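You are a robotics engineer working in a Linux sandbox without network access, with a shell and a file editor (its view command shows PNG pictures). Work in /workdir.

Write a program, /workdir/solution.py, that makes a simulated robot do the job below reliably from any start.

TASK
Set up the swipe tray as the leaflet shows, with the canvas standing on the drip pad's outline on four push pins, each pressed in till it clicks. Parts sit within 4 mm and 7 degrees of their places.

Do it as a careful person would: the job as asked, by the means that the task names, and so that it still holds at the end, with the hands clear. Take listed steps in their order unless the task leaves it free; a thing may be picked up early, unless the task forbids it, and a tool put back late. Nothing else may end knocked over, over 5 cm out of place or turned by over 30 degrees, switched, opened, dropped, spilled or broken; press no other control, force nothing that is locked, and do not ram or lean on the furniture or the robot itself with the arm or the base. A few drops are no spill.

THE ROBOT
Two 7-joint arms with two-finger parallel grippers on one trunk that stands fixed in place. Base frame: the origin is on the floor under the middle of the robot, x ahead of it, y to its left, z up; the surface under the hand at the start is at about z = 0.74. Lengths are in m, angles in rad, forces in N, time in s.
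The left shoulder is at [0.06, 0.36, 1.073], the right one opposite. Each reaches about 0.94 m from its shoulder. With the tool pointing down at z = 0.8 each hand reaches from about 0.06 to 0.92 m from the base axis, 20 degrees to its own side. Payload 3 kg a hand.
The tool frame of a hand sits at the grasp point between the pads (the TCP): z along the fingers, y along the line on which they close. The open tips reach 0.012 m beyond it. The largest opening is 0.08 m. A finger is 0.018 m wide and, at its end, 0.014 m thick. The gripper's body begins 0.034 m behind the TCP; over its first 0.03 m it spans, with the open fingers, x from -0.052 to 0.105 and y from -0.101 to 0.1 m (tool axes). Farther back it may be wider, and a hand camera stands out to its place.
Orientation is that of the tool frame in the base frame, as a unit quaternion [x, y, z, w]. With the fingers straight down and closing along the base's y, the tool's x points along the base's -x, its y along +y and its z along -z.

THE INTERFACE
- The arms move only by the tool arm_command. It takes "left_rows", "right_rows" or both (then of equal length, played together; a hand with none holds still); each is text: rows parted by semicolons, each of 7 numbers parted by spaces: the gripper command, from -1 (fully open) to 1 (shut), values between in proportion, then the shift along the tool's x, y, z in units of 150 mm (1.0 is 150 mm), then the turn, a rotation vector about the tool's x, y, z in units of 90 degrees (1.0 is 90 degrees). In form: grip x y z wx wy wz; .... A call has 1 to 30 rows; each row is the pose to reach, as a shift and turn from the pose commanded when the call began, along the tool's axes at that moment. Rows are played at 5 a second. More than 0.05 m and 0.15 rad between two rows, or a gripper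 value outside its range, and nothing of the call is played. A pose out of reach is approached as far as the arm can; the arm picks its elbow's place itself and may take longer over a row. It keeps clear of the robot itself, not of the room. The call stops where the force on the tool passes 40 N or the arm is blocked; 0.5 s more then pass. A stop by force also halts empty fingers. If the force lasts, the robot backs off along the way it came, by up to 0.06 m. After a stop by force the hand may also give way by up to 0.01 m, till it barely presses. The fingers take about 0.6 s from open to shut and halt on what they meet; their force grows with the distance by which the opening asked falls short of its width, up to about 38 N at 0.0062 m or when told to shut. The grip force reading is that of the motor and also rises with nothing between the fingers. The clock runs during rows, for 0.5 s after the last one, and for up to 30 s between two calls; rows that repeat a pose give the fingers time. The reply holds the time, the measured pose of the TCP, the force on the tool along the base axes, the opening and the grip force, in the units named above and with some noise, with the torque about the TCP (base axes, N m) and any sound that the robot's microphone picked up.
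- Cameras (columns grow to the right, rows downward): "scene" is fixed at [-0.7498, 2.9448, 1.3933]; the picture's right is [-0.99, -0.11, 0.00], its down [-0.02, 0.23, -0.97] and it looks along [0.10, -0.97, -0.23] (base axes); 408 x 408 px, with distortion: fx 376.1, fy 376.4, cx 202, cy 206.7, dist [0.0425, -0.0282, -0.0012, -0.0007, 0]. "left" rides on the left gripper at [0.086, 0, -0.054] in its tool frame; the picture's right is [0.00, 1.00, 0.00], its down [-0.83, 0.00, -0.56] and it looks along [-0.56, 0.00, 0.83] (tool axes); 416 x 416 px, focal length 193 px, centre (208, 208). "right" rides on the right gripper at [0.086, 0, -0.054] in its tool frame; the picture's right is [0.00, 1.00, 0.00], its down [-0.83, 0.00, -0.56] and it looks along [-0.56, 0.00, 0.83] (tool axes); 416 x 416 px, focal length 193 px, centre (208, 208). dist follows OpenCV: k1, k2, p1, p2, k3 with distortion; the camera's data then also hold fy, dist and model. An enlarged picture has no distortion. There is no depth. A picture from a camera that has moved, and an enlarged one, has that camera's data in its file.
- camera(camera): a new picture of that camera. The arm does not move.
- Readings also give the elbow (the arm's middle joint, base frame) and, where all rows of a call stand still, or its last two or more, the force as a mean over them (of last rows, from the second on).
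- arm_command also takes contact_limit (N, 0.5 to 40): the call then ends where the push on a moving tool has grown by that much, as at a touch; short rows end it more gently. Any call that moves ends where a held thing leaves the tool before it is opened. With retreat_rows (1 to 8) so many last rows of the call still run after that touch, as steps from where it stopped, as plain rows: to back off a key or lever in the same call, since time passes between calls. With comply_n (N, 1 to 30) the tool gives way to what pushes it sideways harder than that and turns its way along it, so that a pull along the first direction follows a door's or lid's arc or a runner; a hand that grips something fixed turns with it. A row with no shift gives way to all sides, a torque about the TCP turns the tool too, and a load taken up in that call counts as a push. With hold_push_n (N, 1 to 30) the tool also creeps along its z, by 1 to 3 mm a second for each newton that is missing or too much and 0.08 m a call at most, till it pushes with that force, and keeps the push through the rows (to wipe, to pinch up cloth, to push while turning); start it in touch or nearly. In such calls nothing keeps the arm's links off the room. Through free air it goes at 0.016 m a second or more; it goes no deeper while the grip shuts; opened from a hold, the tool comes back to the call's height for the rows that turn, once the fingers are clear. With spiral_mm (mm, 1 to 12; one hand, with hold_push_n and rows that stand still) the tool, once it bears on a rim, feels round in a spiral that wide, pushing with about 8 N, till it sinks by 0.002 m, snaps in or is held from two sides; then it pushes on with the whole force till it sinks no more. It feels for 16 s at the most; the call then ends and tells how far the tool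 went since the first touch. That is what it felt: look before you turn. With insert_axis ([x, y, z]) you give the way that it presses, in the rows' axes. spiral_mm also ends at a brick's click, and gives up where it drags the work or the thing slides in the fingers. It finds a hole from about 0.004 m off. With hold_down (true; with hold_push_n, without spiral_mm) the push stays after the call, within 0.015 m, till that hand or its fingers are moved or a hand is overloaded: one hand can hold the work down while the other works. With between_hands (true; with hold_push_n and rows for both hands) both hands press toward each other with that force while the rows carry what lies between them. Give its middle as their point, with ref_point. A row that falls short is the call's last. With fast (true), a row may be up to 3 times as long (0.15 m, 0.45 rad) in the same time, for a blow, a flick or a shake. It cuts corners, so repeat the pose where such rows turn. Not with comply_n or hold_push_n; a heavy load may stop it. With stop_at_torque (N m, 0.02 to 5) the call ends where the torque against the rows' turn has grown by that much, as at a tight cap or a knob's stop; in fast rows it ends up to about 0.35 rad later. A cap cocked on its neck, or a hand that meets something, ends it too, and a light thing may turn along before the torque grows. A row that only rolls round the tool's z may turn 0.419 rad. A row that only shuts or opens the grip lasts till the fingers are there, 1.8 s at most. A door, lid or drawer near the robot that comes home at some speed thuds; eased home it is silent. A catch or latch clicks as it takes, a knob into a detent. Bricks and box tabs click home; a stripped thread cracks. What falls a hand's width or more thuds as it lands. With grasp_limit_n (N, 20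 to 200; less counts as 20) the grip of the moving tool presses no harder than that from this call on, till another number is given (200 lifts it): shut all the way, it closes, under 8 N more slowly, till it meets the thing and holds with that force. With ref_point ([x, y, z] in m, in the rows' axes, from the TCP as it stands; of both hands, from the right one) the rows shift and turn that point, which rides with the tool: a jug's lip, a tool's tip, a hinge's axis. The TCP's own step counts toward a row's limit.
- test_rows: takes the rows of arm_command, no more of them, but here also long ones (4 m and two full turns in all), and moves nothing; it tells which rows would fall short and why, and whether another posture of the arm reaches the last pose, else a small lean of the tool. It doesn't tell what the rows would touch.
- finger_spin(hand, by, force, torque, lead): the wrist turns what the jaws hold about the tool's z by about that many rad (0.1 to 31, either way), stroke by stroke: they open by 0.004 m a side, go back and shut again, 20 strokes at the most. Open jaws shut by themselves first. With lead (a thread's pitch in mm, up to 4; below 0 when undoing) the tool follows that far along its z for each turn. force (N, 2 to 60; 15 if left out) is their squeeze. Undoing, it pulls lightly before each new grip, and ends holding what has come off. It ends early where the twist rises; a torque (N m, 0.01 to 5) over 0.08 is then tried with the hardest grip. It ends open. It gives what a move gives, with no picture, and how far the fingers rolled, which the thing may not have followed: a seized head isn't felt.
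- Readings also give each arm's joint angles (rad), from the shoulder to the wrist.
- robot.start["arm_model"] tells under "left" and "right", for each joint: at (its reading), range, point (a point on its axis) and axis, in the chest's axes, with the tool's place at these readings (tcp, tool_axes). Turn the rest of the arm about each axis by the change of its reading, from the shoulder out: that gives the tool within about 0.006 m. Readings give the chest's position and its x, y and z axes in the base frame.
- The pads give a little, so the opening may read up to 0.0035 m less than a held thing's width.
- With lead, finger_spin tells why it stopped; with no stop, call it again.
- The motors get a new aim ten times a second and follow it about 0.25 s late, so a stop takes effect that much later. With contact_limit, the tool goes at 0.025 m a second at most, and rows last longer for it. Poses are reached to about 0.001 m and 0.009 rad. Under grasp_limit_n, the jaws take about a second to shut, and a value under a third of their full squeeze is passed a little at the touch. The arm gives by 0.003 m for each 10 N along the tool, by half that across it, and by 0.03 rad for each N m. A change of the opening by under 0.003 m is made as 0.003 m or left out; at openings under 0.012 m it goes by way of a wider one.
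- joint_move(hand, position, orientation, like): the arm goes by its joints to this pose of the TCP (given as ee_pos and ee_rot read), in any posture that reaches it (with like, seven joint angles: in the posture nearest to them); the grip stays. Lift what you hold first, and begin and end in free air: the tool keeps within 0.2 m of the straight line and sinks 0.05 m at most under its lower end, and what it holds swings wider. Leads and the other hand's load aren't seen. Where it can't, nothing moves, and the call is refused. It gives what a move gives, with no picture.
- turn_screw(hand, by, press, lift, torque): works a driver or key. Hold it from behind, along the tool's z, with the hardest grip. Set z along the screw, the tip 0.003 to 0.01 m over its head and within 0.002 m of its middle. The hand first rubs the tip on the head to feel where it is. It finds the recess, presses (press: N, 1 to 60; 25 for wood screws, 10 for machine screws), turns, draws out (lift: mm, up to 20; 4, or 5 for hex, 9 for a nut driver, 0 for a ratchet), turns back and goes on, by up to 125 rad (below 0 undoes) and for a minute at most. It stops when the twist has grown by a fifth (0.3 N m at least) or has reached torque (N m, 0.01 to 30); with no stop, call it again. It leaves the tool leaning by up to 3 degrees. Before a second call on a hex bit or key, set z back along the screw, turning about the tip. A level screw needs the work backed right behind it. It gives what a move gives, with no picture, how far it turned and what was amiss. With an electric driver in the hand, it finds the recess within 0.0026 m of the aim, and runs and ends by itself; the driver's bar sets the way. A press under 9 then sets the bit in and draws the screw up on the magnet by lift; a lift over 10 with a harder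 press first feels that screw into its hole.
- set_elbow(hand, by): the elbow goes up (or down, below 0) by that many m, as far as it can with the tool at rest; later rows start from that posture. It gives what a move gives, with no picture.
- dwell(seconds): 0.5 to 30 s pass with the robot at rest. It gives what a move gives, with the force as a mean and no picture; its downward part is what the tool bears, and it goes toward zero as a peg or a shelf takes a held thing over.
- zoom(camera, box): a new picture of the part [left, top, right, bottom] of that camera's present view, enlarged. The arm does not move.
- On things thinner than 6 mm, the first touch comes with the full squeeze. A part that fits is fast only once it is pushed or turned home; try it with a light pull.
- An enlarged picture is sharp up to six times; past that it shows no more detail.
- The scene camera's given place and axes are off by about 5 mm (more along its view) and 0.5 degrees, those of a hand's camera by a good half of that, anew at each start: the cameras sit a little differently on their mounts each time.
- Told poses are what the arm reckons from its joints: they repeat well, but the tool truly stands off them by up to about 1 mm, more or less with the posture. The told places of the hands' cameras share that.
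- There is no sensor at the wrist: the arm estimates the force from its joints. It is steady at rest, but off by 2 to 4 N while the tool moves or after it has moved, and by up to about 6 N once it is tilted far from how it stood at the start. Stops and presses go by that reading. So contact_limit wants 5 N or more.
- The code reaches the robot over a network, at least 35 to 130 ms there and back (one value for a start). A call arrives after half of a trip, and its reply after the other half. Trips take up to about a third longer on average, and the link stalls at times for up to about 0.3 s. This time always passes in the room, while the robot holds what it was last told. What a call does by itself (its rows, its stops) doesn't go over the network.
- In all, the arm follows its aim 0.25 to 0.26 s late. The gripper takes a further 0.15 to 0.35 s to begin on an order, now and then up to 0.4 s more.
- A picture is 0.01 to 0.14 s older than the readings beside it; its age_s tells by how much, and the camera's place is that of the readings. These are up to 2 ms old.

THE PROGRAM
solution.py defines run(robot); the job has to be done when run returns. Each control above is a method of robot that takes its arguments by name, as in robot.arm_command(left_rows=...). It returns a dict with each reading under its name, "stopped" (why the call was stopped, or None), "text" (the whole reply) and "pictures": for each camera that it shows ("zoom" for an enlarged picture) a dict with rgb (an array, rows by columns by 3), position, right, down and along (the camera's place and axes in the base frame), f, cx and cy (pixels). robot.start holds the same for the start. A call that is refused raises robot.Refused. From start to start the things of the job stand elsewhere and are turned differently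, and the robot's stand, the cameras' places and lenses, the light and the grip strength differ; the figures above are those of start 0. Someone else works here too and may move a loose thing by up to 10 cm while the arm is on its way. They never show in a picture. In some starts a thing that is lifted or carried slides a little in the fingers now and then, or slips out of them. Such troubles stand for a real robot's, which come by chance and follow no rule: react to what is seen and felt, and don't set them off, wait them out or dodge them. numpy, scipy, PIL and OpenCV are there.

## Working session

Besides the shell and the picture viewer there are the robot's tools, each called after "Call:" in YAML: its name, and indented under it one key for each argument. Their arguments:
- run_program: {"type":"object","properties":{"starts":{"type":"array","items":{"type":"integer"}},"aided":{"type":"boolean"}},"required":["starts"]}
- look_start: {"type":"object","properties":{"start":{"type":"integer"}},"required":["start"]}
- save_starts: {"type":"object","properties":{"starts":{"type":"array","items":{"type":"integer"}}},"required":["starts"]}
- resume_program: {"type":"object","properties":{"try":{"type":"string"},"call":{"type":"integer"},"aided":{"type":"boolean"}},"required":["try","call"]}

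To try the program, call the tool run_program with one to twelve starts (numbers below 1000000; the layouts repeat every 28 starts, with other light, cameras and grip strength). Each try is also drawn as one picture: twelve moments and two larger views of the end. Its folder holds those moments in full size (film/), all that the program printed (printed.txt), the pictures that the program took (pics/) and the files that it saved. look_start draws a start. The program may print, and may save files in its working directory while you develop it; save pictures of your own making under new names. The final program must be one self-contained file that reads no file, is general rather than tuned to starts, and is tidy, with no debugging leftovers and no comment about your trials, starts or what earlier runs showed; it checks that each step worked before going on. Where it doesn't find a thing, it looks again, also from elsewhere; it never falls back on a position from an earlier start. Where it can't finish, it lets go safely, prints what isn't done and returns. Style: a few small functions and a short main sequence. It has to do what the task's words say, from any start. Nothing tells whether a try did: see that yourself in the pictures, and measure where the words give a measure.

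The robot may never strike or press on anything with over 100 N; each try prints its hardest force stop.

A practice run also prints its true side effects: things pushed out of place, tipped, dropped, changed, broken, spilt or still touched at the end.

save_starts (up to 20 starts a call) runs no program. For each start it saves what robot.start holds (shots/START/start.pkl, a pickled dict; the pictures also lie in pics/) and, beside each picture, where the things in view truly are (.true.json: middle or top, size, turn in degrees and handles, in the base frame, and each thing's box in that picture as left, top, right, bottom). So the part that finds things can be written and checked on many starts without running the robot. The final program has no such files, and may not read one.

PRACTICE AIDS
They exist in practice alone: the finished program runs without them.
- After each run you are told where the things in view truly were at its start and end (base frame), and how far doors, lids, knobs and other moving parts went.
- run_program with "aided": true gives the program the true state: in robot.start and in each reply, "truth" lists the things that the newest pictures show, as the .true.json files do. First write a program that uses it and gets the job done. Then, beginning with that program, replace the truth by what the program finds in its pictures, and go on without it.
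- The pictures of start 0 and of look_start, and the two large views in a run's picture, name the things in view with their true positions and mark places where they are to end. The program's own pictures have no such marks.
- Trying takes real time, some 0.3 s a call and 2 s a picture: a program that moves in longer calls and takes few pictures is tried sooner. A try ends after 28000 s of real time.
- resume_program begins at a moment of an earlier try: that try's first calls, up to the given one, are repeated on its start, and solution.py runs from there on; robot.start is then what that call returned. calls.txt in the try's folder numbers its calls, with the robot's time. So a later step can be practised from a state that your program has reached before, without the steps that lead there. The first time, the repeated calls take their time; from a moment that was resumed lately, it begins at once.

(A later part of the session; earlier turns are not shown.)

```bash
cd /workdir; cat dev/p6_scene.py
```

```text
# ---------------------------------------------------------------- finding things

STANDPOINTS = ((0, 5), (-60, 25), (50, 25), (-20, 35), (-100, 20))
ZONES = [(75, -300), (75, 0), (75, 300)]
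FAR_ZONES = [(75, -600), (75, 600), (-225, -300), (-225, 0), (-225, 300)]


class Scene:
    """The two arms and what is known of the table: the board, the leaflets, loose parts and parts that are set."""

    def __init__(self, robot):
        self.arms = self.left, self.right = Arm(robot, "left"), Arm(robot, "right")
        self.board = Thing("board", BOARD, pose((0.48, 0, 0.753)))
        self.leaflets, self.loose, self.set = [], [], []
        self.pinned, self.unclicked = (), []
        self.empty, self.spurned, self.awkward = [], [], []
        self.zones = {"canvas": ZONES[2], "pin": ZONES[2], **dict.fromkeys(TRAY_PARTS, ZONES[0])}
        self.focus, self.touched = None, False
        self.clutter = 0.27

    def missing(self):
        """The name, model and number of the parts that are still to be found."""
        parts = [("canvas", canvas_model(self.pinned), 1), ("pin", PIN, len(HOLES) - len(self.pinned)),
                 *[(name, model, 1) for name, model in TRAY_PARTS.items()]]
        return [(name, model, count - len(self.named(name))) for name, model, count in parts
                if count > len(self.named(name))]

    def lose(self, thing):
        """Forget where a part is, all but the zone in which to look for it first."""
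        for things in (self.loose, self.set):
            if thing in things and not self.holder(thing):
                things.remove(thing)
                x, y, _ = 1000 * apply(inverse(self.board.frame), thing.place)
                self.zones[thing.name] = (75 if x > -50 else -50, 150 * round(y / 150))

    def named(self, name):
        return [thing for thing in self.loose + self.set if thing.name == name]

    def find(self, name):
        if not self.named(name):
            raise Trouble(f"the {name} is not to be found")
        return self.named(name)[0]

    def feet(self):
        """The places of the pins that sit in the canvas."""
        return [apply(canvas.frame, mm(*hole, 20)) for canvas in self.named("canvas") for hole in self.pinned]

    def finish(self, thing):
        if thing in self.loose:
            self.loose.remove(thing)
            self.set.append(thing)

    def at(self, x, y, z=0):
        return apply(self.board.frame, mm(x, y, z))

    def move_board(self, frame):
        for thing in self.standing():
            if apply(thing.frame, thing.model.hull)[:, 2].min() > self.at(0, 0, TABLE + 5)[2]:
                thing.frame = frame @ inverse(self.board.frame) @ thing.frame
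        self.board.frame = frame

    def holder(self, thing):
        return next((arm for arm in self.arms if arm.held is thing), None)

    def standing(self):
        return [thing for thing in self.loose + self.set if not self.holder(thing)]

    def floor(self, things=(), clutter=0):
        limits = Thing("limits", LIMITS, self.board.frame)
        edge, _, table = self.at(TABLE_EDGE, 0, TABLE)
        return Ground([self.board, limits, *self.leaflets, *things], table + clutter, edge)

    def ground(self):
        """The map of all things, raised to the clutter's height while they are not known."""
        return self.floor(self.standing(), self.clutter)

    def arms_for(self, thing):
        """Both arms, the nearer one first."""
        return self.arms if apply(inverse(self.board.frame), thing.place)[1] > -0.12 else self.arms[::-1]

    def other(self, arm):
        return self.right if arm is self.left else self.left

    def park(self, arm):
        """Put an arm out of the way, where its camera has the board in view."""
        goals = [arm.aimed(self.at(30, 0, 60), 0.65, -arm.sign * yaw, 52) for yaw in (70, 60, 80)]
        if all(apart(arm.tool, goal, 0.06, 9) for goal in goals):
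            arm.go(goals, self.ground(), np.arange(3))

    def use(self, arm):
        """Make way for an arm; gives the ground for it to move over."""
        self.park(self.other(arm))
        return self.ground()

    def watch(self, arm, point, radius):
        """A picture of a place near an arm, taken by the other one."""
        view = self.other(arm).zoom(point, radius)
        view.trust = 3
        view.hide_hand(arm.tool, arm.width)
        view.hide(apply(arm.tool, hand_blocks(0)[1][-1].surface(0.03)))
        view.hide(arm.links(arm.posture[None])[0])
        return view

    def mask(self, view, spared=()):
        """Hide in a view the things whose place is known."""
        for thing in self.leaflets + self.loose + self.set:
            if thing not in spared:
                view.hide(apply(thing.frame, thing.model.hull))
        return view


def glance(scene, arm, point, radius, distance, standpoint):
    """A picture of a place from a standpoint (yaw, lean), or from the nearest that the arm can take."""
    arm = scene.other(arm) if arm.held and arm.held.name == "canvas" else arm
    offers = grid((0, -20, 20, -45, 45), (0, 12)) + standpoint
    goals = [arm.aimed(point, distance, arm.sign * yaw, lean) for yaw, lean in offers]
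    arm.go(goals, scene.use(arm), np.abs(offers - standpoint).sum(1) / 10)
    return arm.zoom(point, radius)


def seek_board(old, view):
    """The board's frame in a view, however far it has been moved, and its agreement."""
    starts = search(BOARD, turned(old, range(-15, 16, 3)), cube(8, 20, 0), [view], 0.006)[:4]
    fits = [slide(BOARD, start, view, (8, 5, 3)) for start in [old] + starts]
    note('board', *best_of(fits), fits[0][1], best_of(fits)[0][:3, 3] - old[:3, 3], views=[view], model=BOARD)
    return best_of(fits)


def spot_board(scene):
    """The board's rough frame, from far."""
    for standpoint in STANDPOINTS:
        view = scene.mask(glance(scene, scene.left, scene.at(50, 0), 0.35, 0.5, standpoint))
        frame, agreement = seek_board(scene.board.frame, view)
        if agreement > 0.45:
            return frame
    raise Trouble("the swipe board is not to be seen")


def follow_board(scene):
    """Measure the board's place anew if it has been moved; what lies on it has gone along."""
    frame = spot_board(scene)
    if apart(frame, scene.board.frame, 0.007, 1):
        scene.move_board(frame)
        views = [scene.mask(glance(scene, arm, scene.at(50, 0), 0.2, 0.36, (-45, 25))) for arm in scene.arms]
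        scene.move_board(fit(BOARD, frame, views, (5, 3, 2, 1.5), LEVEL)[0])
        note('board moved', scene.board.frame, views=views, model=BOARD)


def oversee(scene, arm):
    """Have the parked arm check that the board is in its place; None if it is not seen there.

    Otherwise gives its view, set right by the board, of what the other arm holds, if that is large enough to tell."""
    board, wide = scene.board.frame, scene.mask(scene.watch(arm, scene.at(50, 0), 0.33))
    frame, agreement = seek_board(board, wide)
    if agreement < 0.4 or apart(frame, board, 0.008, 1.2):
        return None
    if arm.held.model.radius < 0.04:
        return []
    view = scene.watch(arm, arm.held.place, arm.held.model.radius + 0.012)
    view.frame = board @ inverse(fit(BOARD, frame, [wide], (3, 2.5, 2, 1.5))[0]) @ view.frame
    return [view]


def find_leaflets(scene):
    """Put the leaflets that stand behind the board on the map."""
    for standpoint in ((0, 35), (-20, 35), (15, 40)):
        view = glance(scene, scene.left, scene.at(380, 200, 80), 1, 0.56, standpoint)
        frames = [turned(pose(scene.at(x, y, TABLE)), range(-20, 21, 2)) for x, y in ((430, 0), (580, 480))]
        fits = [best_of(slide(LEAFLET, start, view, (12, 8, 6))
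                        for start in search(LEAFLET, options, cube(8, 18, 0), [view], 0.008)) for options in frames]
        for frame, agreement in fits: note('leaflet', frame, agreement, views=[view], model=LEAFLET)
        scene.leaflets = [Thing("leaflet", LEAFLET, frame) for frame, agreement in fits if agreement > 0.5]
        if fits[0][1] > 0.6:
            scene.clutter = min(scene.clutter, 0.13)
            return
    raise Trouble("the leaflet is not to be seen")


def calibrate(scene, arm):
    """Find how an arm's camera sits on its mount; gives the frame in which it then sees the pad."""
    for yaw in (0, 20, -20):
        views = [glance(scene, arm, scene.board.place, 0.15, distance, (yaw + by, lean))
                 for distance, by, lean in ((0.36, 0, 0), (0.3, -70, 38), (0.3, 50, 33))]
        arm.go([pose(scene.at(0, 0, 160), turn(Y, 40) @ DOWN)], scene.floor())
        fingers = arm.zoom(arm.tool[:3, 3], 0.06)
        fingers.free[:] = 1
        mount, pad, misfit = solve_mount(scene.board.frame, views, arm.tool, fingers)
        note('cal', untwist(mount), pad, misfit * 1000, views=views + [fingers], model=PAD)
        if misfit < 0.0012:
            white = np.nanmedian([view.colours(apply(pad, cube(20, 3, 0))) for view in views], (0, 1))
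            arm.mount, arm.balance = mount, arm.balance * white.mean() / white
            return pad
    raise Trouble(f"the {arm.side} camera could not be set by the pad")


def sightings(scene, model, views, centre):
    """The frames at which a model seems to rest in the views of a zone, with their scores."""
    slack = max(0.003, model.radius / 14)
    spots = centre + cube(1200 * slack, int(0.22 / slack), 0)
    spots[:, 2] = scene.floor([thing for thing in scene.standing() if thing.name == "canvas"]).height(spots)
    middle = np.mean(model.attitudes[:, 2, 3]) * Z
    tints = np.sort(np.nan_to_num([model.tint(view.colours(spots + middle, 1.5)) for view in views]), 0)[-2:]
    x, y, z = apply(inverse(scene.board.frame), spots).T
    keep = (tints[0] > 0.2) & (z < (0.042 if model.radius < 0.1 else 0.01))
    weights = np.sqrt(tints.mean(0)[keep]) * np.where((np.abs(y) < 0.19) & (x > 0.1) & (x < 0.18), 0.7, 1)[keep]
    spots = spots[keep]
    tiles = np.round((spots - centre)[:, :2] / (36 * slack)) @ [1, 100]
    found = []
    for tile, attitude in itertools.product(np.unique(tiles), model.attitudes):
        places = spots[tiles == tile]
        table = scores(model, shifted(attitude, places.mean(0)), places - places.mean(0), views, slack)
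        table *= weights[tiles == tile]
        found += [(shifted(attitude, places[k]), table[k]) for k in np.argsort(-table)[:30]]
    for frame in [scene.board.frame @ home for home in (*model.perches, *model.seats)]:
        tint = np.nan_to_num([model.tint(view.colours(frame[:3, 3] + cube(4, 1), 1)) for view in views]).max(1)
        weight = np.sqrt(max(np.sort(tint)[-2], 0))
        found.append((frame, weight * (scores(model, frame, cube(1.5, 1), views, slack).max() + 0.05)))
    return found


def near(frame, places):
    return sum(np.linalg.norm(frame[:3, 3] - place) < 0.02 for place in places)


def distinct(scene, model, found):
    """The best sighting of each place, the best first; places that have disappointed count less."""
    taken = scene.feet() if model is PIN else []
    found = [(frame, score * 0.8 ** near(frame, scene.empty)) for frame, score in found if not near(frame, taken)]
    peaks = []
    for frame, score in sorted(found, key=lambda entry: -entry[1]):
        if score > 0.2 and all(np.linalg.norm(frame[:3, 3] - other[:3, 3]) > 1.05 * model.radius for other, _ in peaks):
            peaks.append((frame, score))
    return peaks


def zone_views(scene, zone, standpoints):
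    """Pictures of a zone of the table, from those of the standpoints that an arm can take."""
    arm, views = scene.right if zone[1] < 0 else scene.left, []
    for standpoint in standpoints:
        with contextlib.suppress(OutOfReach):
            views.append(scene.mask(glance(scene, arm, scene.at(*zone), 0.3, 0.46, standpoint), scene.named("canvas")))
    note('survey', zone, scene.board.frame, views=views)
    return views


def survey(scene):
    """Find the missing parts: each in its likeliest zone first, and the doubtful ones everywhere."""
    pictures, things = functools.cache(functools.partial(zone_views, scene)), []
    for name, model, count in scene.missing():
        likely, found, peaks = scene.zones[name], [], []
        looks = [(zone, STANDPOINTS[:3]) for zone in sorted({likely, *ZONES}, key=lambda zone: math.dist(zone, likely))]
        looks += [(likely, STANDPOINTS[2:]), *[(zone, STANDPOINTS[:3]) for zone in FAR_ZONES]]
        for number, (zone, standpoints) in enumerate(looks):
            if len(pictures(zone, standpoints)) > 1:
                found += sightings(scene, model, pictures(zone, standpoints), scene.at(*zone))
            peaks = distinct(scene, model, found)[:count]
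            if len(peaks) == count and peaks[-1][1] > model.sure * (1 if number < 2 else 0.72):
                break
        note('found', name, number, *itertools.chain(*distinct(scene, model, found)[:count + 1]))
        (scene.loose if name == "canvas" else things).extend(Thing(name, model, frame) for frame, _ in peaks)
    scene.loose += things
    scene.clutter = 0
```

```bash
cd /workdir; cat dev/p7_handle.py
```

```text
# ---------------------------------------------------------------- looking closely

def squared(frame, across):
    """A round part's frame, spun so that its y axis lies as near as it can to across."""
    axis = frame[:3, 2]
    x = unit(np.cross(across if abs(axis @ across) < 0.9 else np.roll(across, 1), axis))
    return pose(frame[:3, 3], np.column_stack([x, np.cross(axis, x), axis]))


def close_views(scene, arms, point, radius, lean=28):
    """Two enlarged pictures of a place from different sides."""
    ground = scene.ground()
    options = grid(radius + np.array([0.14, 0.22]), range(-150, 181, 30), lean + np.array([-13, 0, 12]))
    for arm in arms:
        goals = np.array([arm.aimed(point, *option) for option in options])
        eyes = (goals @ arm.camera)[:, :3, 3]
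        free = ground.clears(carried(goals, np.concatenate(hand_points(0.08))), 16, 0.02)
        hidden = ~ground.clears(np.linspace(point, eyes, 40, axis=1)[:, 8:], 2, 0)
        postures, costs = arm.postures(goals, ground)
        costs = np.where(free, costs + 8 * options[:, 0] + np.abs(options[:, 2] - lean) / 40 + 20 * hidden, np.inf)
        costs += np.random.default_rng(len(scene.empty)).random(len(costs)) * min(0.3 * len(scene.empty), 1.5)
        sights = unit(eyes - point)
        pairs = costs[:, None] + costs + 40 * np.maximum(sights @ sights.T - 0.75, 0)
        if np.isfinite(pairs.min()):
            views = []
            for k in np.unravel_index(pairs.argmin(), pairs.shape):
                arm.travel(goals[k], postures[k], scene.use(arm))
                views.append(arm.zoom(point, radius))
            return views
    raise Trouble("there is no place to look from")


def mistaken(scene, model, frame, views):
    """Whether what is seen at a frame is a pin that sits in the canvas already, or a pot of another colour."""
    if model not in POTS.values():
        return model is PIN and near(frame, scene.feet())
    colours = min((view.colours(apply(frame, cube(4, 2) + 0.015 * Z)) for view in views), key=np.nanmean)
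    tints = {pot: np.nanmean(pot.tint(colours)) for pot in POTS.values()}
    return max(tints.values()) > 2 * tints[model] + 0.1


def guesses(thing, views):
    """Ever wider sets of frames from which to look for a part: as it may rest on a flat, then as it may lean."""
    model = thing.model
    if model.radius < 0.04:
        yield [pose(thing.place, attitude[:3, :3]) for attitude in (thing.frame, np.eye(4), *model.attitudes)]
    else:
        yield turned(thing.frame, grid((0, 180), (0, -3, 3, -6, 6, -9, 9, -12, 12)).sum(1))
    spins = grid(range(-4, 5), range(-4, 5), range(-2, 3)) * 0.012 / model.radius
    yield search(model, [nudged(thing.frame, np.r_[0, 0, 0, spin]) for spin in spins], cube(6, 3), views, 0.005)[:20]


def pins_shown(scene, frame, views):
    """How much green shows where a canvas at this frame would have its pins."""
    return np.nansum([green(view.colours(apply(frame, mm(*hole, 28) + cube(3, 1))))
                      for hole in scene.pinned for view in views])


def measure(scene, thing, views):
    """Find a part in the views, on a seat that is near its supposed place or else round there; tells whether it was."""
    model = thing.model
    homes = [scene.board.frame @ home for home in (*model.perches, *model.seats)]
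    fits = [fit(model, home, views, COARSE[2:] + FINE, STIFF) for home in homes if near(home, [thing.place])]
    frame, agreement = best_of([(thing.frame, 0), *fits])
    wider = guesses(thing, views)
    for enough in (0.45, 0.52):
        if agreement < enough:
            frame, agreement = best_of([(frame, agreement), locate(model, next(wider), cube(3, 5, 2), views)])
        else:
            break
    note('inspect', thing.name, frame, agreement, frame[:3, 3] - thing.place, [round(float(a), 2) for f, a in fits], views=views, model=model, truth=(thing.name, frame, thing.frame))
    if agreement < 0.45 or mistaken(scene, model, frame, views):
        return False
    if model.round:
        frame = squared(frame, unit(np.cross(Z, frame[:3, 2])) if angle(frame[:3, 2], Z) % 175 > 5 else Y)
    elif thing.name == "canvas":
        frame = max(frame, frame @ pose(axes=turn(Z, 180)), key=lambda either: pins_shown(scene, either, views))
    thing.frame = frame
    return True


def inspect(scene, thing):
    """Measure a part, and the pins close to it, from near by."""
    radius, scene.focus = thing.model.radius, thing
    views = close_views(scene, scene.arms_for(thing), thing.place, radius + 0.035)
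    for view in views:
        view.screen = scene.floor([other for other in scene.set if other is not thing])
    if not measure(scene, thing, views):
        scene.empty.append(thing.place)
        raise Trouble(f"the {thing.name} is not where it was")
    for other in scene.named("pin"):
        shown = not np.isnan([view.colours(other.place + cube(12, 1)) for view in views]).any()
        if shown and other is not thing and not scene.holder(other):
            measure(scene, other, views)
    return views


def confirm(model, frame, view, least=0.33):
    """Make sure by one picture that something has not been moved; gives the shift by which it shows off."""
    found, agreement = refit(model, frame, view, (3, 2, 1.5) + FINE)
    note('confirm', found, agreement, found[:3, 3] - frame[:3, 3], views=[view], model=model)
    if agreement < least or np.linalg.norm(found[:3, 3] - frame[:3, 3]) > 0.004:
        raise Trouble("something has been moved")
    return found[:3, 3] - frame[:3, 3]


def weigh_up(arm, views):
    """Check how the part lies in the fingers, in these views and the hand's own; tells whether it has slid."""
    thing, model, old = arm.held, arm.held.model, arm.held.frame
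    views = [arm.zoom(thing.place, model.radius + 0.012), *views]
    frame, agreement = fit(model, old, views, FINE if len(views) == 1 else COARSE[2:] + FINE, STIFF)
    if agreement < 0.5:
        frame, agreement = best_of([(frame, agreement), fit(model, old, views, COARSE + FINE, STIFF / 8)])
    first = agreement
    if agreement < 0.5 and (len(views) > 1 or model.radius < 0.04):
        pivot = arm.tool[:3, 3]
        swung = [pose(pivot, turn(axis, by)) @ pose(-pivot) @ old
                 for axis in arm.tool[:3, 1:3].T for by in (0, -4, 4, *range(-40, 41, 8))]
        frame, agreement = best_of([(frame, agreement + 0.12), locate(model, swung, cube(3, 3), views, STIFF / 8)])
    note('in hand', thing.name, inverse(arm.tool) @ frame, first, agreement, apply(inverse(arm.tool), frame[:3, 3]) - arm.hold[:3, 3], angle(old[:3, 2], frame[:3, 2]), arm.width, views=views, model=model, frame=frame, truth=(thing.name, frame, old))
    if agreement < 0.4:
        return False
    if model.round:
        old, frame = (squared(either, arm.tool[:3, 1]) for either in (old, frame))
    arm.take(thing, frame if apart(old, frame, 0.002, 0.12 / model.radius) else midway(old, frame))
    return apart(old, thing.frame, 0.005, 5)


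# ---------------------------------------------------------------- picking and placing

HOVER = 0.055 * Z


def set_down(scene, arm, goal):
    """Lower the held part to its goal; where it meets a rim, try a little to each side."""
    tool = goal @ inverse(arm.hold)
    for aside in mm((0, 0, 0), (2.5, 0, 0), (-2.5, 0, 0), (0, 2.5, 0), (0, -2.5, 0)):
        arm.move(shifted(tool, aside + (arm.tool[2, 3] - tool[2, 3]) * Z))
        arm.move(shifted(tool, aside), contact_limit=7)
        note('down', aside, arm.tool[:3, 3] - tool[:3, 3], arm.force / 1000)
        if arm.tool[2, 3] < tool[2, 3] + 0.0045:
            return
        arm.move(shifted(arm.tool, 0.006 * Z))
    raise Trouble(f"the {arm.held.name} has met something on its way down")


def lay_down(scene, arm, goal):
    """Lower the held part until it is at its goal or touches something."""
    arm.move(goal @ inverse(arm.hold), contact_limit=7)


class Seat:
    """Where a part may be put: its frames on a base, how far the hand may lean there, and how it goes in."""

    def __init__(self, base, model, frames, lean=70, put=set_down):
        self.base, self.lean, self.put = base, lean, put
        self.frames = (np.reshape(frames, (-1, 1, 4, 4)) @ model.spins).reshape(-1, 4, 4)

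    @property
    def goals(self):
        return self.base.frame @ self.frames

    def bears(self, thing, metres=0.0055, degrees=6):
        """Whether the part sits here."""
        off = inverse(thing.frame) @ self.goals
        cosines = off[:, 2, 2] if thing.model.round else np.trace(off[:, :3, :3], axis1=1, axis2=2) / 2 - 0.5
        near = (np.linalg.norm(off[:, :2, 3], axis=1) < metres) & (np.abs(off[:, 2, 3]) < 0.003)
        return np.any(near & (cosines > np.cos(np.radians(degrees))))


def leaning(tools):
    """How far each tool pose leans from straight down (degrees), and what that costs."""
    leans, rolls = np.degrees(np.arccos(np.clip(-tools[..., 2, 2], -1, 1))), np.abs(tools[..., 2, 1])
    return leans, np.where(rolls < 0.3, (leans / 40) ** 2 + 3 * rolls, np.inf)


def appraise(arm, ground, tools, widths, lean=70, efforts=0):
    """For tool poses round a part: the cost (endless where it won't do), the posture and the fingers' margin."""
    leans, costs = leaning(tools)
    costs = np.where(leans < lean, costs + efforts, np.inf)
    room, postures = np.zeros(len(tools), int), np.zeros((len(tools), 7))
    possible = np.isfinite(costs)
    room[possible] = ground.room(tools[possible], np.broadcast_to(widths, len(tools))[possible])
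    costs = np.where(room > 0, costs + 3 / np.maximum(room, 1), np.inf)
    order = np.argsort(costs)[:np.isfinite(costs).sum()]
    total = np.full(len(tools), np.inf)
    for first in range(0, len(order), 100):
        batch = order[first:first + 100]
        if first and total.min() < costs[batch[0]] + 0.5:
            break
        postures[batch], strain = arm.postures(tools[batch], ground)
        total[batch] = costs[batch] + strain
    return total, postures, room


def plan(scene, ground, arm, thing, seat, allowed):
    """The cheapest allowed grasp that also lets the part be put on the seat: cost, pose, posture, width, margin."""
    model, goals = thing.model, seat.goals
    leans, ahead = leaning(goals[::len(goals) // 300 * 2 + 1, None] @ model.grasps[allowed])
    ahead = np.where(leans < seat.lean, ahead, np.inf).min(0)
    which = np.tile(np.flatnonzero(allowed), len(model.spins))
    ahead = np.tile(ahead, len(model.spins))
    tools = (thing.frame @ model.spins[:, None] @ model.grasps[allowed]).reshape(-1, 4, 4)
    efforts = model.efforts[which] + ahead
    for tool in scene.spurned:
        efforts = efforts + 3 * (np.abs(tools - tool) * [1, 1, 1, 40] < 0.25).all((1, 2))
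    best = (np.inf,)
    for _ in range(12):
        costs, postures, room = appraise(arm, ground, tools, model.widths[which], efforts=efforts)
        for k in np.argsort(costs)[:6]:
            if costs[k] + 0.5 >= best[0]:
                return best
            grasp, width = model.grasps[which[k]], model.widths[which[k]]
            cost = costs[k] - ahead[k] + appraise(arm, ground, goals @ grasp, width, seat.lean)[0].min()
            best = min(best, (cost, tools[k], postures[k], width, room[k]), key=lambda option: option[0])
            efforts[which == which[k]] = np.inf
    return best


def pick(scene, arm, thing, tool, posture, width, room):
    model = thing.model
    scene.spurned.append(tool)
    scene.touched = True
    arm.travel(shifted(tool, max(HOVER[2], model.radius) * Z), posture, scene.use(arm))
    arm.grip(opening_for(width, room))
    confirm(model, thing.frame, arm.zoom(thing.place, model.radius + 0.01))
    arm.reach(tool, contact_limit=10)
    arm.grip(0, grasp_limit_n=model.squeeze)
    note('gripped', arm.side, thing.name, arm.tool, inverse(arm.tool) @ thing.frame, width, arm.width, room)
    if not max(0.002, width - 0.014) < arm.width < width + 0.004:
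        raise Trouble(f"the fingers missed the {thing.name}")
    arm.take(thing, thing.frame)


def deliver(scene, arm, seat):
    """Carry the held part to a seat, put it in and let go."""
    thing, doubted = arm.held, False
    for _ in range(5):
        ground = scene.use(arm)
        tools = seat.goals @ inverse(arm.hold)
        costs, postures, room = appraise(arm, ground, tools, arm.width + 0.002, seat.lean)
        best = costs.argmin()
        if not np.isfinite(costs[best]):
            raise Trouble(f"the {thing.name} cannot be put down as it is held")
        arm.carry(tools[best], postures[best], ground)
        views = oversee(scene, arm)
        if views is None and not doubted:
            follow_board(scene)
            doubted = True
        elif not weigh_up(arm, views or []):
            goal = squared(seat.goals[best], thing.frame[:3, 1]) if thing.model.round else seat.goals[best]
            arm.reach(arm.hovering(goal @ inverse(arm.hold), ground))
            note('over', goal, arm.tool, room[best])
            seat.put(scene, arm, goal)
            arm.held, scene.focus, scene.spurned = None, thing, scene.spurned[:-1]
            arm.grip(opening_for(arm.width + 0.002, room[best]))
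            return arm.reach(shifted(arm.tool, HOVER))
    raise Trouble(f"the {thing.name} does not keep still")


def rests(scene, thing, tilt, seat=None):
    """Free places for a part at a tilt, away from the table's edge; given a seat, those best for lifting it on."""
    model = thing.model
    ground = scene.floor([other for other in scene.standing() if other is not thing])
    spots = [*[(x, y, BOARD_TOP) for x in (-55, 0, 55, 110) for y in (-355, -300, -245, 245, 300, 355)],
             *[(x, y, 0) for x in (-40, 40) for y in (-60, 0, 60)]]
    disc = np.concatenate([ring(part * (model.radius + 0.012), 0.002, 40)[0] for part in (0, 0.3, 0.6, 1)])
    spots = [spot for spot in spots if ground.clears(scene.at(*spot) + disc, 8, 0)]
    spots = sorted(spots, key=lambda spot: np.linalg.norm(scene.at(*spot) - thing.place) + 0.1 * (spot[0] < -50))
    frames = np.array([shifted(frame, mm(*spot)) for spot in spots[:5 if tilt else None]
                       for frame in model.resting(tilt, 30)]).reshape(-1, 4, 4)
    if seat and len(frames):
        grasps, width = model.pitched(50 if abs(tilt - 90) < 40 else 0)

        def cost(arm, goals):
            return appraise(arm, ground, (goals[:, None] @ grasps).reshape(-1, 4, 4), width)[0].min()

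        arm = min(scene.arms_for(thing), key=lambda arm: cost(arm, seat.goals))
        costs = np.array([cost(arm, scene.board.frame @ frame @ model.spins) for frame in frames])
        frames = frames[costs < costs.min() + 0.7]
    return Seat(scene.board, model, frames, put=lay_down)


def routes(scene, thing, seat=None):
    """The seat, then the rests by way of which a part can get there, each with the grasps that it allows."""
    model = thing.model
    if seat:
        yield seat, model.firm
    if thing.name != "canvas":
        if len(model.tilts) > 1:
            yield rests(scene, thing, model.tilts[0], seat), model.firm
        else:
            yield Seat(scene.board, model, model.perches[0]), model.firm
        lying = min(model.tilts, key=lambda tilt: abs(tilt - 90))
        for tilt, onward in ((lying, seat), (lying, None), (lying + 20, None), (lying - 20, None)):
            yield rests(scene, thing, tilt, onward), np.full(len(model.firm), True)
        if scene.holder(thing):
            yield rests(scene, thing, thing.tilt), None


def lay_off(scene, arm, seat=None):
    """Put the held part on the seat, or else on the best rest that its hold allows."""
    ground = scene.ground()
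    for goal, _ in routes(scene, arm.held, seat):
        if np.isfinite(appraise(arm, ground, goal.goals @ inverse(arm.hold), arm.width + 0.002, goal.lean)[0]).any():
            return deliver(scene, arm, goal)
    raise Trouble(f"the {arm.held.name} cannot be put down as it is held")


def advance(scene, thing, seat, toll):
    """Move a part once: to its seat, or else to a rest on the way. Each detour costs the toll."""
    if not scene.holder(thing):
        ground, best = scene.ground(), (np.inf,)
        for rank, (goal, allowed) in enumerate(routes(scene, thing, seat)):
            for extra, arm in enumerate(scene.arms_for(thing)):
                if len(goal.frames) and rank * toll + extra + 3 < best[0]:
                    cost, *grasp = plan(scene, ground, arm, thing, goal, allowed)
                    note('plan', thing.name, rank, arm.side, cost)
                    best = min(best, (cost + rank * toll + extra, arm, grasp, rank), key=lambda option: option[0])
            if best[0] < (rank + 1) * toll + 3:
                break
        if not np.isfinite(best[0]):
            scene.awkward.append(thing.place)
            raise Trouble(f"the {thing.name} cannot be gripped where it lies")
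        pick(scene, best[1], thing, *best[2])
    lay_off(scene, scene.holder(thing), seat)


def install(scene, thing, seat, **tolerance):
    """Move a part until it is seen to sit on its seat."""
    for moves in range(1, 7):
        if not scene.holder(thing):
            inspect(scene, thing)
            if seat.bears(thing, **tolerance):
                return
        advance(scene, thing, seat, 4 * moves)
        if thing not in scene.loose + scene.set:
            return
    raise Trouble(f"the {thing.name} does not come to sit")
```

```bash
cd /workdir; cat dev/p8_steps.py dev/p9_main.py dev/dbg.py dev/x_once.py dev/x_drop.py dev/st.py
```

```text
# ---------------------------------------------------------------- the pins

def lay_canvas(scene):
    """Have the canvas lie face down on the pad, which bears all its corners."""
    canvas = scene.find("canvas")
    seat = Seat(scene.board, canvas.model, turned(pose(mm(0, 0, 8.5)), (-90, 90)), lean=15)
    install(scene, canvas, seat, metres=0.012, degrees=8)
    return canvas


def push_till_click(arm, bottom):
    """Feel down toward a pose, push on until a click is heard or the force is high, then take the load off."""
    arm.clicked = False
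    arm.move(bottom, step=0.002, contact_limit=12)
    note('feel', arm.tool[:3, 3] - bottom[:3, 3], arm.force / 1000)
    for _ in range(14):
        if arm.clicked or abs(arm.force[2]) > 32 or arm.move(shifted(arm.tool, -0.0015 * Z)):
            break
        note('   push', arm.tool[2, 3], arm.force / 1000)
    for _ in range(3):
        if abs(arm.force[2]) > 5:
            arm.move(shifted(arm.tool, abs(arm.force[2]) * 0.00027 * Z))
    note('   eased', arm.tool[2, 3] - bottom[2, 3], arm.force / 1000, arm.clicked)
    return arm.clicked


def press_in(scene, arm, goal):
    """Press the held pin into its hole, trying round about if it does not sink; then it belongs to the canvas."""
    canvas = scene.focus = scene.find("canvas")
    mouth = goal @ pose(mm(0, 0, -11.5))
    arm.reach(shifted(goal @ inverse(arm.hold), 0.035 * Z))
    view = arm.zoom(mouth[:3, 3], 0.03)
    view.hide(apply(arm.held.frame, PIN.hull))
    home = shifted(goal @ inverse(arm.hold), confirm(HOLE, mouth, view, 0.6))
    for aside in (np.zeros(3), *ring(0.0017, 0, 6)[0]):
        arm.move(shifted(home, aside + 0.014 * Z))
        if push_till_click(arm, shifted(home, aside)) or arm.tool[2, 3] < home[2, 3] + 0.005:
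            break
        arm.move(shifted(arm.tool, 0.005 * Z))
    else:
        raise Trouble("the pin does not find its hole")
    hole = min(HOLES, key=lambda hole: np.linalg.norm(apply(canvas.frame, mm(*hole, 20)) - goal[:3, 3]))
    if not arm.clicked:
        scene.unclicked.append(hole)
    scene.loose.remove(arm.held)
    scene.pinned = tuple(sorted((*scene.pinned, hole)))
    canvas.model = canvas_model(scene.pinned)


def press_home(scene, canvas, hole):
    """Press once more, with the shut fingers, on a pin that has not clicked."""
    arm, top = scene.left, apply(canvas.frame, mm(*hole, 31.5 + 11))
    arm.go(turned(pose(top + 0.02 * Z, DOWN), range(0, 360, 30)), scene.use(arm))
    arm.grip(0, grasp_limit_n=200)
    if push_till_click(arm, shifted(arm.tool, -0.02 * Z)) or arm.tool[2, 3] < top[2] + 0.001:
        scene.unclicked.remove(hole)
    arm.reach(shifted(arm.tool, 0.05 * Z))


def pin_canvas(scene, count):
    """Press pins into the canvas until that many of them have clicked."""
    for _ in range(4):
        if len(scene.pinned) >= count and not scene.unclicked:
            return
        canvas = lay_canvas(scene)
        if scene.unclicked:
            press_home(scene, canvas, scene.unclicked[0])
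        else:
            seats = [pose(mm(*hole, 20)) for hole in HOLES if hole not in scene.pinned]
            pin = min(scene.named("pin") or [scene.find("pin")], key=lambda pin: (near(pin.frame, scene.awkward), pin.tilt))
            install(scene, pin, Seat(canvas, PIN, seats, lean=13, put=press_in))
    raise Trouble("a pin does not click")


# ---------------------------------------------------------------- turning the canvas over
# All these frames and moves are in the board's frame.

CANVAS_PLACES = turned(pose(mm(0, 0, 31.5), DOWN), (-90, 90))
THICKNESS_GRIP = pose(mm(35.5, -95.5, 31.5), np.column_stack([-X, Z, Y]))
TO_HANDOVER = pose(mm(0, 0, 220), turn(Y, 145)) @ pose(mm(0, 0, -31.5))


def tipped(degrees):
    """The move that tips the standing canvas up about the far rim of its +y pins."""
    pivot = mm(0, 97.5, 1.15)
    return pose(pivot * [1, 1, 0], turn(X, -degrees)) @ pose(-pivot)


def spatula_path():
    """Poses that lower the tipped canvas on the lower finger of the open hand and draw that out from under it."""
    path = []
    for degrees, pitch, along in np.linspace((15.8, 25, -3.5), (-0.5, 45, 6), 24):
        edge = apply(tipped(degrees), mm(35.5, -101.5, 23))
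        axes = turn(X, -pitch) @ THICKNESS_GRIP[:3, :3]
        path.append(pose(edge - axes @ mm(0, -40, along), axes))
    return np.array(path + [shifted(path[-1], mm(0, -8 * k, 6 * k)) for k in (0.5, 1, 2, 3)])


def nearest(frames, frame):
    return min(frames, key=lambda other: angle(other[:3, 0], frame[:3, 0]))


def hand_over(scene, canvas):
    """The left hand lifts the canvas, and the right one takes it across its thickness."""
    left, right, board = scene.left, scene.right, scene.board.frame
    seat = Seat(scene.board, canvas.model, nearest(TO_HANDOVER @ CANVAS_PLACES, inverse(board) @ canvas.frame))
    far_bar = apply(inverse(board) @ canvas.frame, canvas.model.grasps[:, :3, 3])[:, 1] > 0.06
    cost, *grasp = plan(scene, scene.use(left), left, canvas, seat, far_bar)
    if not np.isfinite(cost):
        raise Trouble("the canvas cannot be handed over")
    pick(scene, left, canvas, *grasp)
    goal = seat.goals[0]
    left.go([goal @ inverse(left.hold)], scene.ground())
    weigh_up(left, oversee(scene, left) or [])
    take = canvas.frame @ inverse(goal) @ board @ TO_HANDOVER @ THICKNESS_GRIP
    right.grip(0.08)
    right.go([take @ pose(mm(0, 0, -80))], scene.floor(scene.loose + scene.set))
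    right.reach(take, contact_limit=10)
    right.grip(0, grasp_limit_n=200)
    note('taken', right.width, left.force / 1000, right.force / 1000, right.posture / 1000)
    if not 0.012 < right.width < 0.02:
        right.grip(0.08)
        right.move(right.tool @ pose(mm(0, 0, -80)))
        raise Trouble("the right hand missed the canvas")
    right.take(canvas, canvas.frame)
    left.held = None
    left.grip(0.045)
    left.reach(left.tool @ pose(mm(0, 0, -40)), metres=0.015)
    left.move(shifted(left.tool, mm(0, 40, 50)))


def stand_up(scene, canvas):
    """Roll the canvas face up in the right hand and let it down onto its pins."""
    right = scene.right
    for doubted in (False, True):
        right.go([scene.board.frame @ pose(mm(0, 0, 160)) @ THICKNESS_GRIP], scene.use(right))
        views = oversee(scene, right)
        if views or doubted:
            break
        follow_board(scene)
    weigh_up(right, views or [])
    board = scene.board.frame
    place = nearest(CANVAS_PLACES, inverse(board) @ canvas.frame)
    start = tipped(25) @ place @ inverse(right.hold)
    start[0, 3] = max(start[0, 3], THICKNESS_GRIP[0, 3])
    start, path = board @ start, board @ pose((start - THICKNESS_GRIP)[0, 3] * X) @ spatula_path()
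    right.reach(shifted(start, 0.04 * Z))
    note('tipped', start, inverse(board @ tipped(25) @ THICKNESS_GRIP) @ start)
    right.move(start, step=0.004)
    note('feet', right.force / 1000)
    right.held, canvas.frame = None, board @ place
    right.play([right.tool] * 12, np.linspace(0.019, 0.08, 12).tolist())
    for part in (path[:12], path[12:24], path[24:]):
        stopped = right.play(part)
        note('spatula', stopped, right.force / 1000, right.tool[:3, 3] - part[-1][:3, 3])
    right.reach(shifted(right.tool, 0.1 * Z))


def nudge(scene, canvas, goal):
    """Push the side of the standing canvas that sticks out most back to its line, with both open fingers."""
    sides = [goal @ pose(mm(0, 0, -1.5), turn(Z, yaw)) @ pose(mm(half, 0, 0))
             for yaw, half in ((0, 101.5), (90, 76), (180, 101.5), (270, 76))]
    outs = [apply(inverse(side) @ canvas.frame @ inverse(goal) @ side, mm((0, -50, 0), (0, 50, 0)))[:, 0].max()
            for side in sides]
    side, out = sides[np.argmax(outs)], max(outs)
    across = apply(inverse(side), canvas.place)[1]
    tools = np.array([side @ pose((out + 0.019, across, 0), turn(Z, yaw)) for yaw in (0, 180)])
    ground, scene.touched = scene.ground(), True
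    for arm in scene.arms:
        costs, postures, _ = appraise(arm, ground, tools, 0.08)
        if np.isfinite(costs.min()):
            tool, way = tools[costs.argmin()], -side[:3, 0]
            arm.travel(shifted(tool, 0.05 * Z), postures[costs.argmin()], scene.use(arm))
            arm.grip(0.08)
            arm.reach(tool, contact_limit=10)
            arm.move(shifted(tool, (out + 0.01) * way), step=0.003, contact_limit=10)
            arm.move(shifted(arm.tool, -0.006 * way))
            canvas.frame = shifted(canvas.frame, 0.7 * out * way)
            return arm.reach(shifted(arm.tool, 0.05 * Z))
    raise Trouble("the canvas cannot be pushed to its place")


def stand_canvas(scene):
    """Have the canvas stand face up on the pad's outline."""
    canvas, right = scene.find("canvas"), scene.right
    if canvas.tilt < 90 and not (right.held and abs(right.hold[1, 2]) > 0.9):
        hand_over(scene, lay_canvas(scene))
    if right.held:
        stand_up(scene, canvas)
    for pushes in range(10):
        views = [scene.mask(view) for view in inspect(scene, canvas)]
        frame, agreement = fit(BOARD, scene.board.frame, views, (3, 2, 1.5), LEVEL)
        note('outline', frame, agreement, frame[:3, 3] - scene.board.place, views=views, model=BOARD)
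        if agreement < 0.45 or canvas.tilt < 90:
            raise Trouble("the canvas and its outline are not seen as they should be")
        seat = Seat(Thing("pad", PAD, frame), canvas.model, CANVAS_PLACES)
        if seat.bears(canvas, 0.003 if canvas in scene.set else 0.0018 + 0.00015 * pushes, 2):
            return scene.finish(canvas)
        nudge(scene, canvas, nearest(seat.goals, canvas.frame))
    raise Trouble("the canvas does not come to its place")


# ---------------------------------------------------------------- the whole job

def put_in(scene, name):
    """Have a pot, the card or the stylus sit in its place on the tray."""
    thing = scene.find(name)
    install(scene, thing, Seat(scene.board, thing.model, thing.model.seats), degrees=8)
    scene.finish(thing)


def get_ready(scene):
    scene.board.frame = spot_board(scene)
    find_leaflets(scene)
    scene.board.frame = midway(*[calibrate(scene, arm) for arm in scene.arms])
    find_leaflets(scene)
    survey(scene)


def regroup(scene, thorough):
    """After a mishap: lift the hands, look anew for the parts in question or else for all, and free the hands."""
    for arm in scene.arms:
        with contextlib.suppress(Trouble):
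            arm.read(arm.robot.dwell(seconds=0.5))
        if not arm.held and arm.opening < 0.002:
            arm.grip(min(arm.width + 0.012, 0.08))
        if arm.tool[2, 3] < scene.at(0, 0, 130)[2]:
            arm.move(shifted(arm.tool, HOVER))
    scene.clutter = 0.13
    follow_board(scene)
    for thing in [scene.focus, scene.left.dropped, scene.right.dropped, *scene.loose * thorough]:
        scene.lose(thing)
    survey(scene)
    for arm in scene.arms:
        if arm.held and arm.held.name != "canvas":
            lay_off(scene, arm)


def withdraw(scene):
    """Set down whatever is still held, and take both hands away."""
    for arm in scene.arms:
        with contextlib.suppress(Trouble, arm.robot.Refused):
            if arm.held:
                arm.move(shifted(arm.tool, (scene.board.place - arm.tool[:3, 3]) * Z), contact_limit=7)
                arm.held = None
                arm.grip(min(arm.width + 0.015, 0.08))
                arm.move(shifted(arm.tool, HOVER))
        with contextlib.suppress(Trouble, arm.robot.Refused):
            scene.park(arm)


def persist(scene, step, *arguments):
    """Do a step, starting afresh after each mishap; tells whether it was done."""
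    for attempt in range(10):
        try:
            if attempt and step is not get_ready:
                regroup(scene, thorough=attempt % 3 == 0)
            step(scene, *arguments)
            return True
        except (Trouble, scene.left.robot.Refused) as trouble:
            print(f"Trying again: {trouble}.")
    return False


STEPS = {"finding the parts": (get_ready,),
         **{f"pressing in pin {count}": (pin_canvas, count) for count in range(1, len(HOLES) + 1)},
         "standing the canvas on its outline": (stand_canvas,),
         **{f"setting the {name}": (put_in, name) for name in TRAY_PARTS}}


def work(scene):
    """Do the steps in their order, then go over them again until all is found in place; gives those not done."""
    names = list(STEPS)
    for _ in range(4):
        scene.touched = False
        for number, name in enumerate(names):
            if not persist(scene, *STEPS[name]):
                return names[number:]
        if not scene.touched:
            return []
        names = list(STEPS)[1:]
    return ["the last check"]


def run(robot):
    robot = Counted(robot)
    scene = Scene(robot)
    undone = work(scene)
    withdraw(scene)
    print(f"Not done: {', '.join(undone)}." if undone else "The swipe tray is set up.")


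# ---- debugging aids
import pickle, time
np.set_printoptions(precision=4, suppress=True, linewidth=200)
LOG = open('log.txt', 'w')
STORE = []
CALLS = [0]
TRUE = []
def against(name, *frames):
    if not TRUE or not TRUE[0]: return ''
    key = name.replace(' pot', ' paint pot'); c = [t for t in TRUE[0] if key in t['name'] and 'holder' not in t['name']]
    if not c: return 'unseen'
    mid = lambda f: apply(f, [0, 0, -0.005 * (name == 'pin')])
    TRUE[1:] = [frames]
    t = min(c, key=lambda t: np.linalg.norm(np.array(t['centre']) - mid(frames[0])))
    return 'ERR ' + ' '.join(str(np.round((mid(f) - t['centre']) * 1000, 1).tolist()) for f in frames) + ' tilt %s/' % t.get('tilt') + '/'.join('%.1f' % angle(f[:3, 2], Z) for f in frames)
def note(*args, views=(), model=None, frame=None, truth=None):
    if truth: args = (*args, against(*truth))
    out = []
    for a in args:
        if isinstance(a, np.ndarray) and a.shape == (4, 4):
            if frame is None: frame = a
            out.append('[%.1f %.1f %.1f | tilt %.1f dir %.1f yaw %.1f]' % (*(a[:3, 3] * 1000), angle(a[:3, 2], Z), np.degrees(np.arctan2(a[1, 2], a[0, 2])), heading(a)))
        elif isinstance(a, np.ndarray): out.append(str(np.round(a * 1000, 1).tolist()))
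        elif isinstance(a, float): out.append('%.4g' % a)
        else: out.append(str(a))
    tag = ''
    if views:
        tag = '#%d' % len(STORE)
        name = [k for k, v in {**globals(), **POTS}.items() if v is model and v is not None] or ([tuple(tuple(np.round(s.at[:2] * 1000, 1).tolist()) for s in model.solids[1:])] if model else [])
        STORE.append(dict(truth=TRUE[:1], frames=truth[1:] if truth else None, args=out, frame=frame, model=name[0] if name else None, views=[dict(vars(v), rgb=np.clip(v.rgb, 0, 255).astype(np.uint8), blurred={}, screen=None) for v in views]))
        pickle.dump(STORE[-1], open('v%03d.pkl' % (len(STORE) - 1), 'wb')); STORE[-1] = None
    print('c%d' % CALLS[0], *out, tag, file=LOG, flush=True)
class Counted:
    def __init__(self, robot): self.robot = robot; self.start = robot.start; self.Refused = robot.Refused; self.TRUTH = [robot.start.get('truth')]
    def __getattr__(self, name):
        def call(**k):
            CALLS[0] += 1
            try: r = getattr(self.robot, name)(**k)
            except self.Refused as e:
                note('   REFUSED', name, str(e)[:200]); raise
            if r.get('truth') and r.get('pictures'): TRUE[:] = [r['truth']]
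            extra = [l for l in r['text'].split('\n') if l and l != 'taken' and 'cx and cy' not in l and not l.startswith(('stops so', 'left', 'right', 'chest', 'time', 'pictures'))]
            if extra: note('   ', name, [e[:70] for e in extra])
            return r
        return call

def save_state(scene):
    things = scene.loose + scene.set
    state = dict(board=scene.board.frame, leaflets=[t.frame for t in scene.leaflets], loose=[(t.name, t.frame) for t in scene.loose], set=[(t.name, t.frame) for t in scene.set],
                 plain={k: getattr(scene, k) for k in ('pinned', 'unclicked', 'empty', 'spurned', 'awkward', 'zones', 'clutter', 'touched')},
                 arms=[dict({k: v for k, v in vars(a).items() if k not in ('robot', 'chain', 'held', 'dropped')}, dropped=None, chain=vars(a.chain), held=things.index(a.held) if a.held in things else None) for a in scene.arms])
    pickle.dump(state, open('s%04d.pkl' % CALLS[0], 'wb'))
def load_state(robot, state):
    scene = Scene.__new__(Scene); vars(scene).update(state['plain']); scene.focus = None; vars(scene).setdefault('awkward', [])
    model = lambda n: {**POTS, 'card': CARD, 'stylus': STYLUS, 'pin': PIN}.get(n) or canvas_model(scene.pinned)
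    scene.board = Thing('board', BOARD, state['board']); scene.leaflets = [Thing('leaflet', LEAFLET, f) for f in state['leaflets']]
    scene.loose, scene.set = [[Thing(n, model(n), f) for n, f in state[k]] for k in ('loose', 'set')]
    arms = []
    for d in state['arms']:
        a = Arm.__new__(Arm); vars(a).update(d); a.robot = robot; a.chain = Chain.__new__(Chain); vars(a.chain).update(d['chain'])
        a.held = None if d['held'] is None else (scene.loose + scene.set)[d['held']]; arms.append(a)
    scene.arms = scene.left, scene.right = arms
    return scene

def persist(scene, step, *arguments):
    for attempt in range(TRIES):
        try:
            if attempt and step is not get_ready:
                regroup(scene, thorough=attempt % 3 == 0)
            note('STEP', step.__name__, *arguments, attempt, time.process_time())
            save_state(scene)
            step(scene, *arguments)
            return True
        except (Trouble, scene.left.robot.Refused) as trouble:
            import traceback
            note('TROUBLE', trouble, ' < '.join('%s:%d' % (f.name, f.lineno) for f in traceback.extract_tb(trouble.__traceback__)[::-1]))
    return False
TRIES = 6


# ---- fault injection for testing recovery: let go on the way
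DROP = np.random.default_rng()
_play = Arm.play
def play(self, poses, openings=None, **options):
    import sys
    if self.held and sys._getframe(1).f_code.co_name == 'carry' and DROP.random() < DROP_RATE.get(self.held.name.split()[-1], 0):
        k = DROP.integers(1, len(poses) + 1)
        _play(self, poses[:k])
        note('INJECTED DROP', self.held.name, self.held.frame)
        thing, self.held = self.held, None
        self.grip(min(self.width + 0.012, 0.08))
        self.dropped = thing
        DROP_RATE[thing.name.split()[-1]] *= 0.7
        raise Trouble('injected drop')
    return _play(self, poses, openings, **options)
Arm.play = play
DROP_RATE = dict(pin=0.4, pot=0.6, card=0.8, stylus=0.8, canvas=0.5)
"""saved states offline"""
from dev.vw import *
import dev.vw as W
_src=open('/workdir/dev/dbg.py').read(); exec(_src[_src.index('def load_state'):_src.index('def persist')],vars(W))
def state(run,call=None,step=None):
    d=glob.glob(f'/workdir/runs/{run}*')[0]
    if step: call=[int(l.split()[0][1:]) for l in open(d+'/log.txt') if 'STEP '+step in l][0]
    return W.load_state(None,pickle.load(open(d+'/s%04d.pkl'%call,'rb')))
def why(ground,tools,widths):
    fingers,body=hand_points(0); sides=np.sign(fingers[:,1:2])/2
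    leans,c=leaning(tools); ok=np.isfinite(c)&(leans<70); tools,widths=tools[ok],widths[ok]
    spread=opening_for(widths,2)[:,None]*tools[:,:3,1]
    f=ground.clears(carried(tools,fingers)+sides*spread[:,None],2,0.0015); b=ground.clears(carried(tools,body),4,0.004)
    return len(tools),int(f.sum()),int(b.sum()),int((f&b).sum())
```

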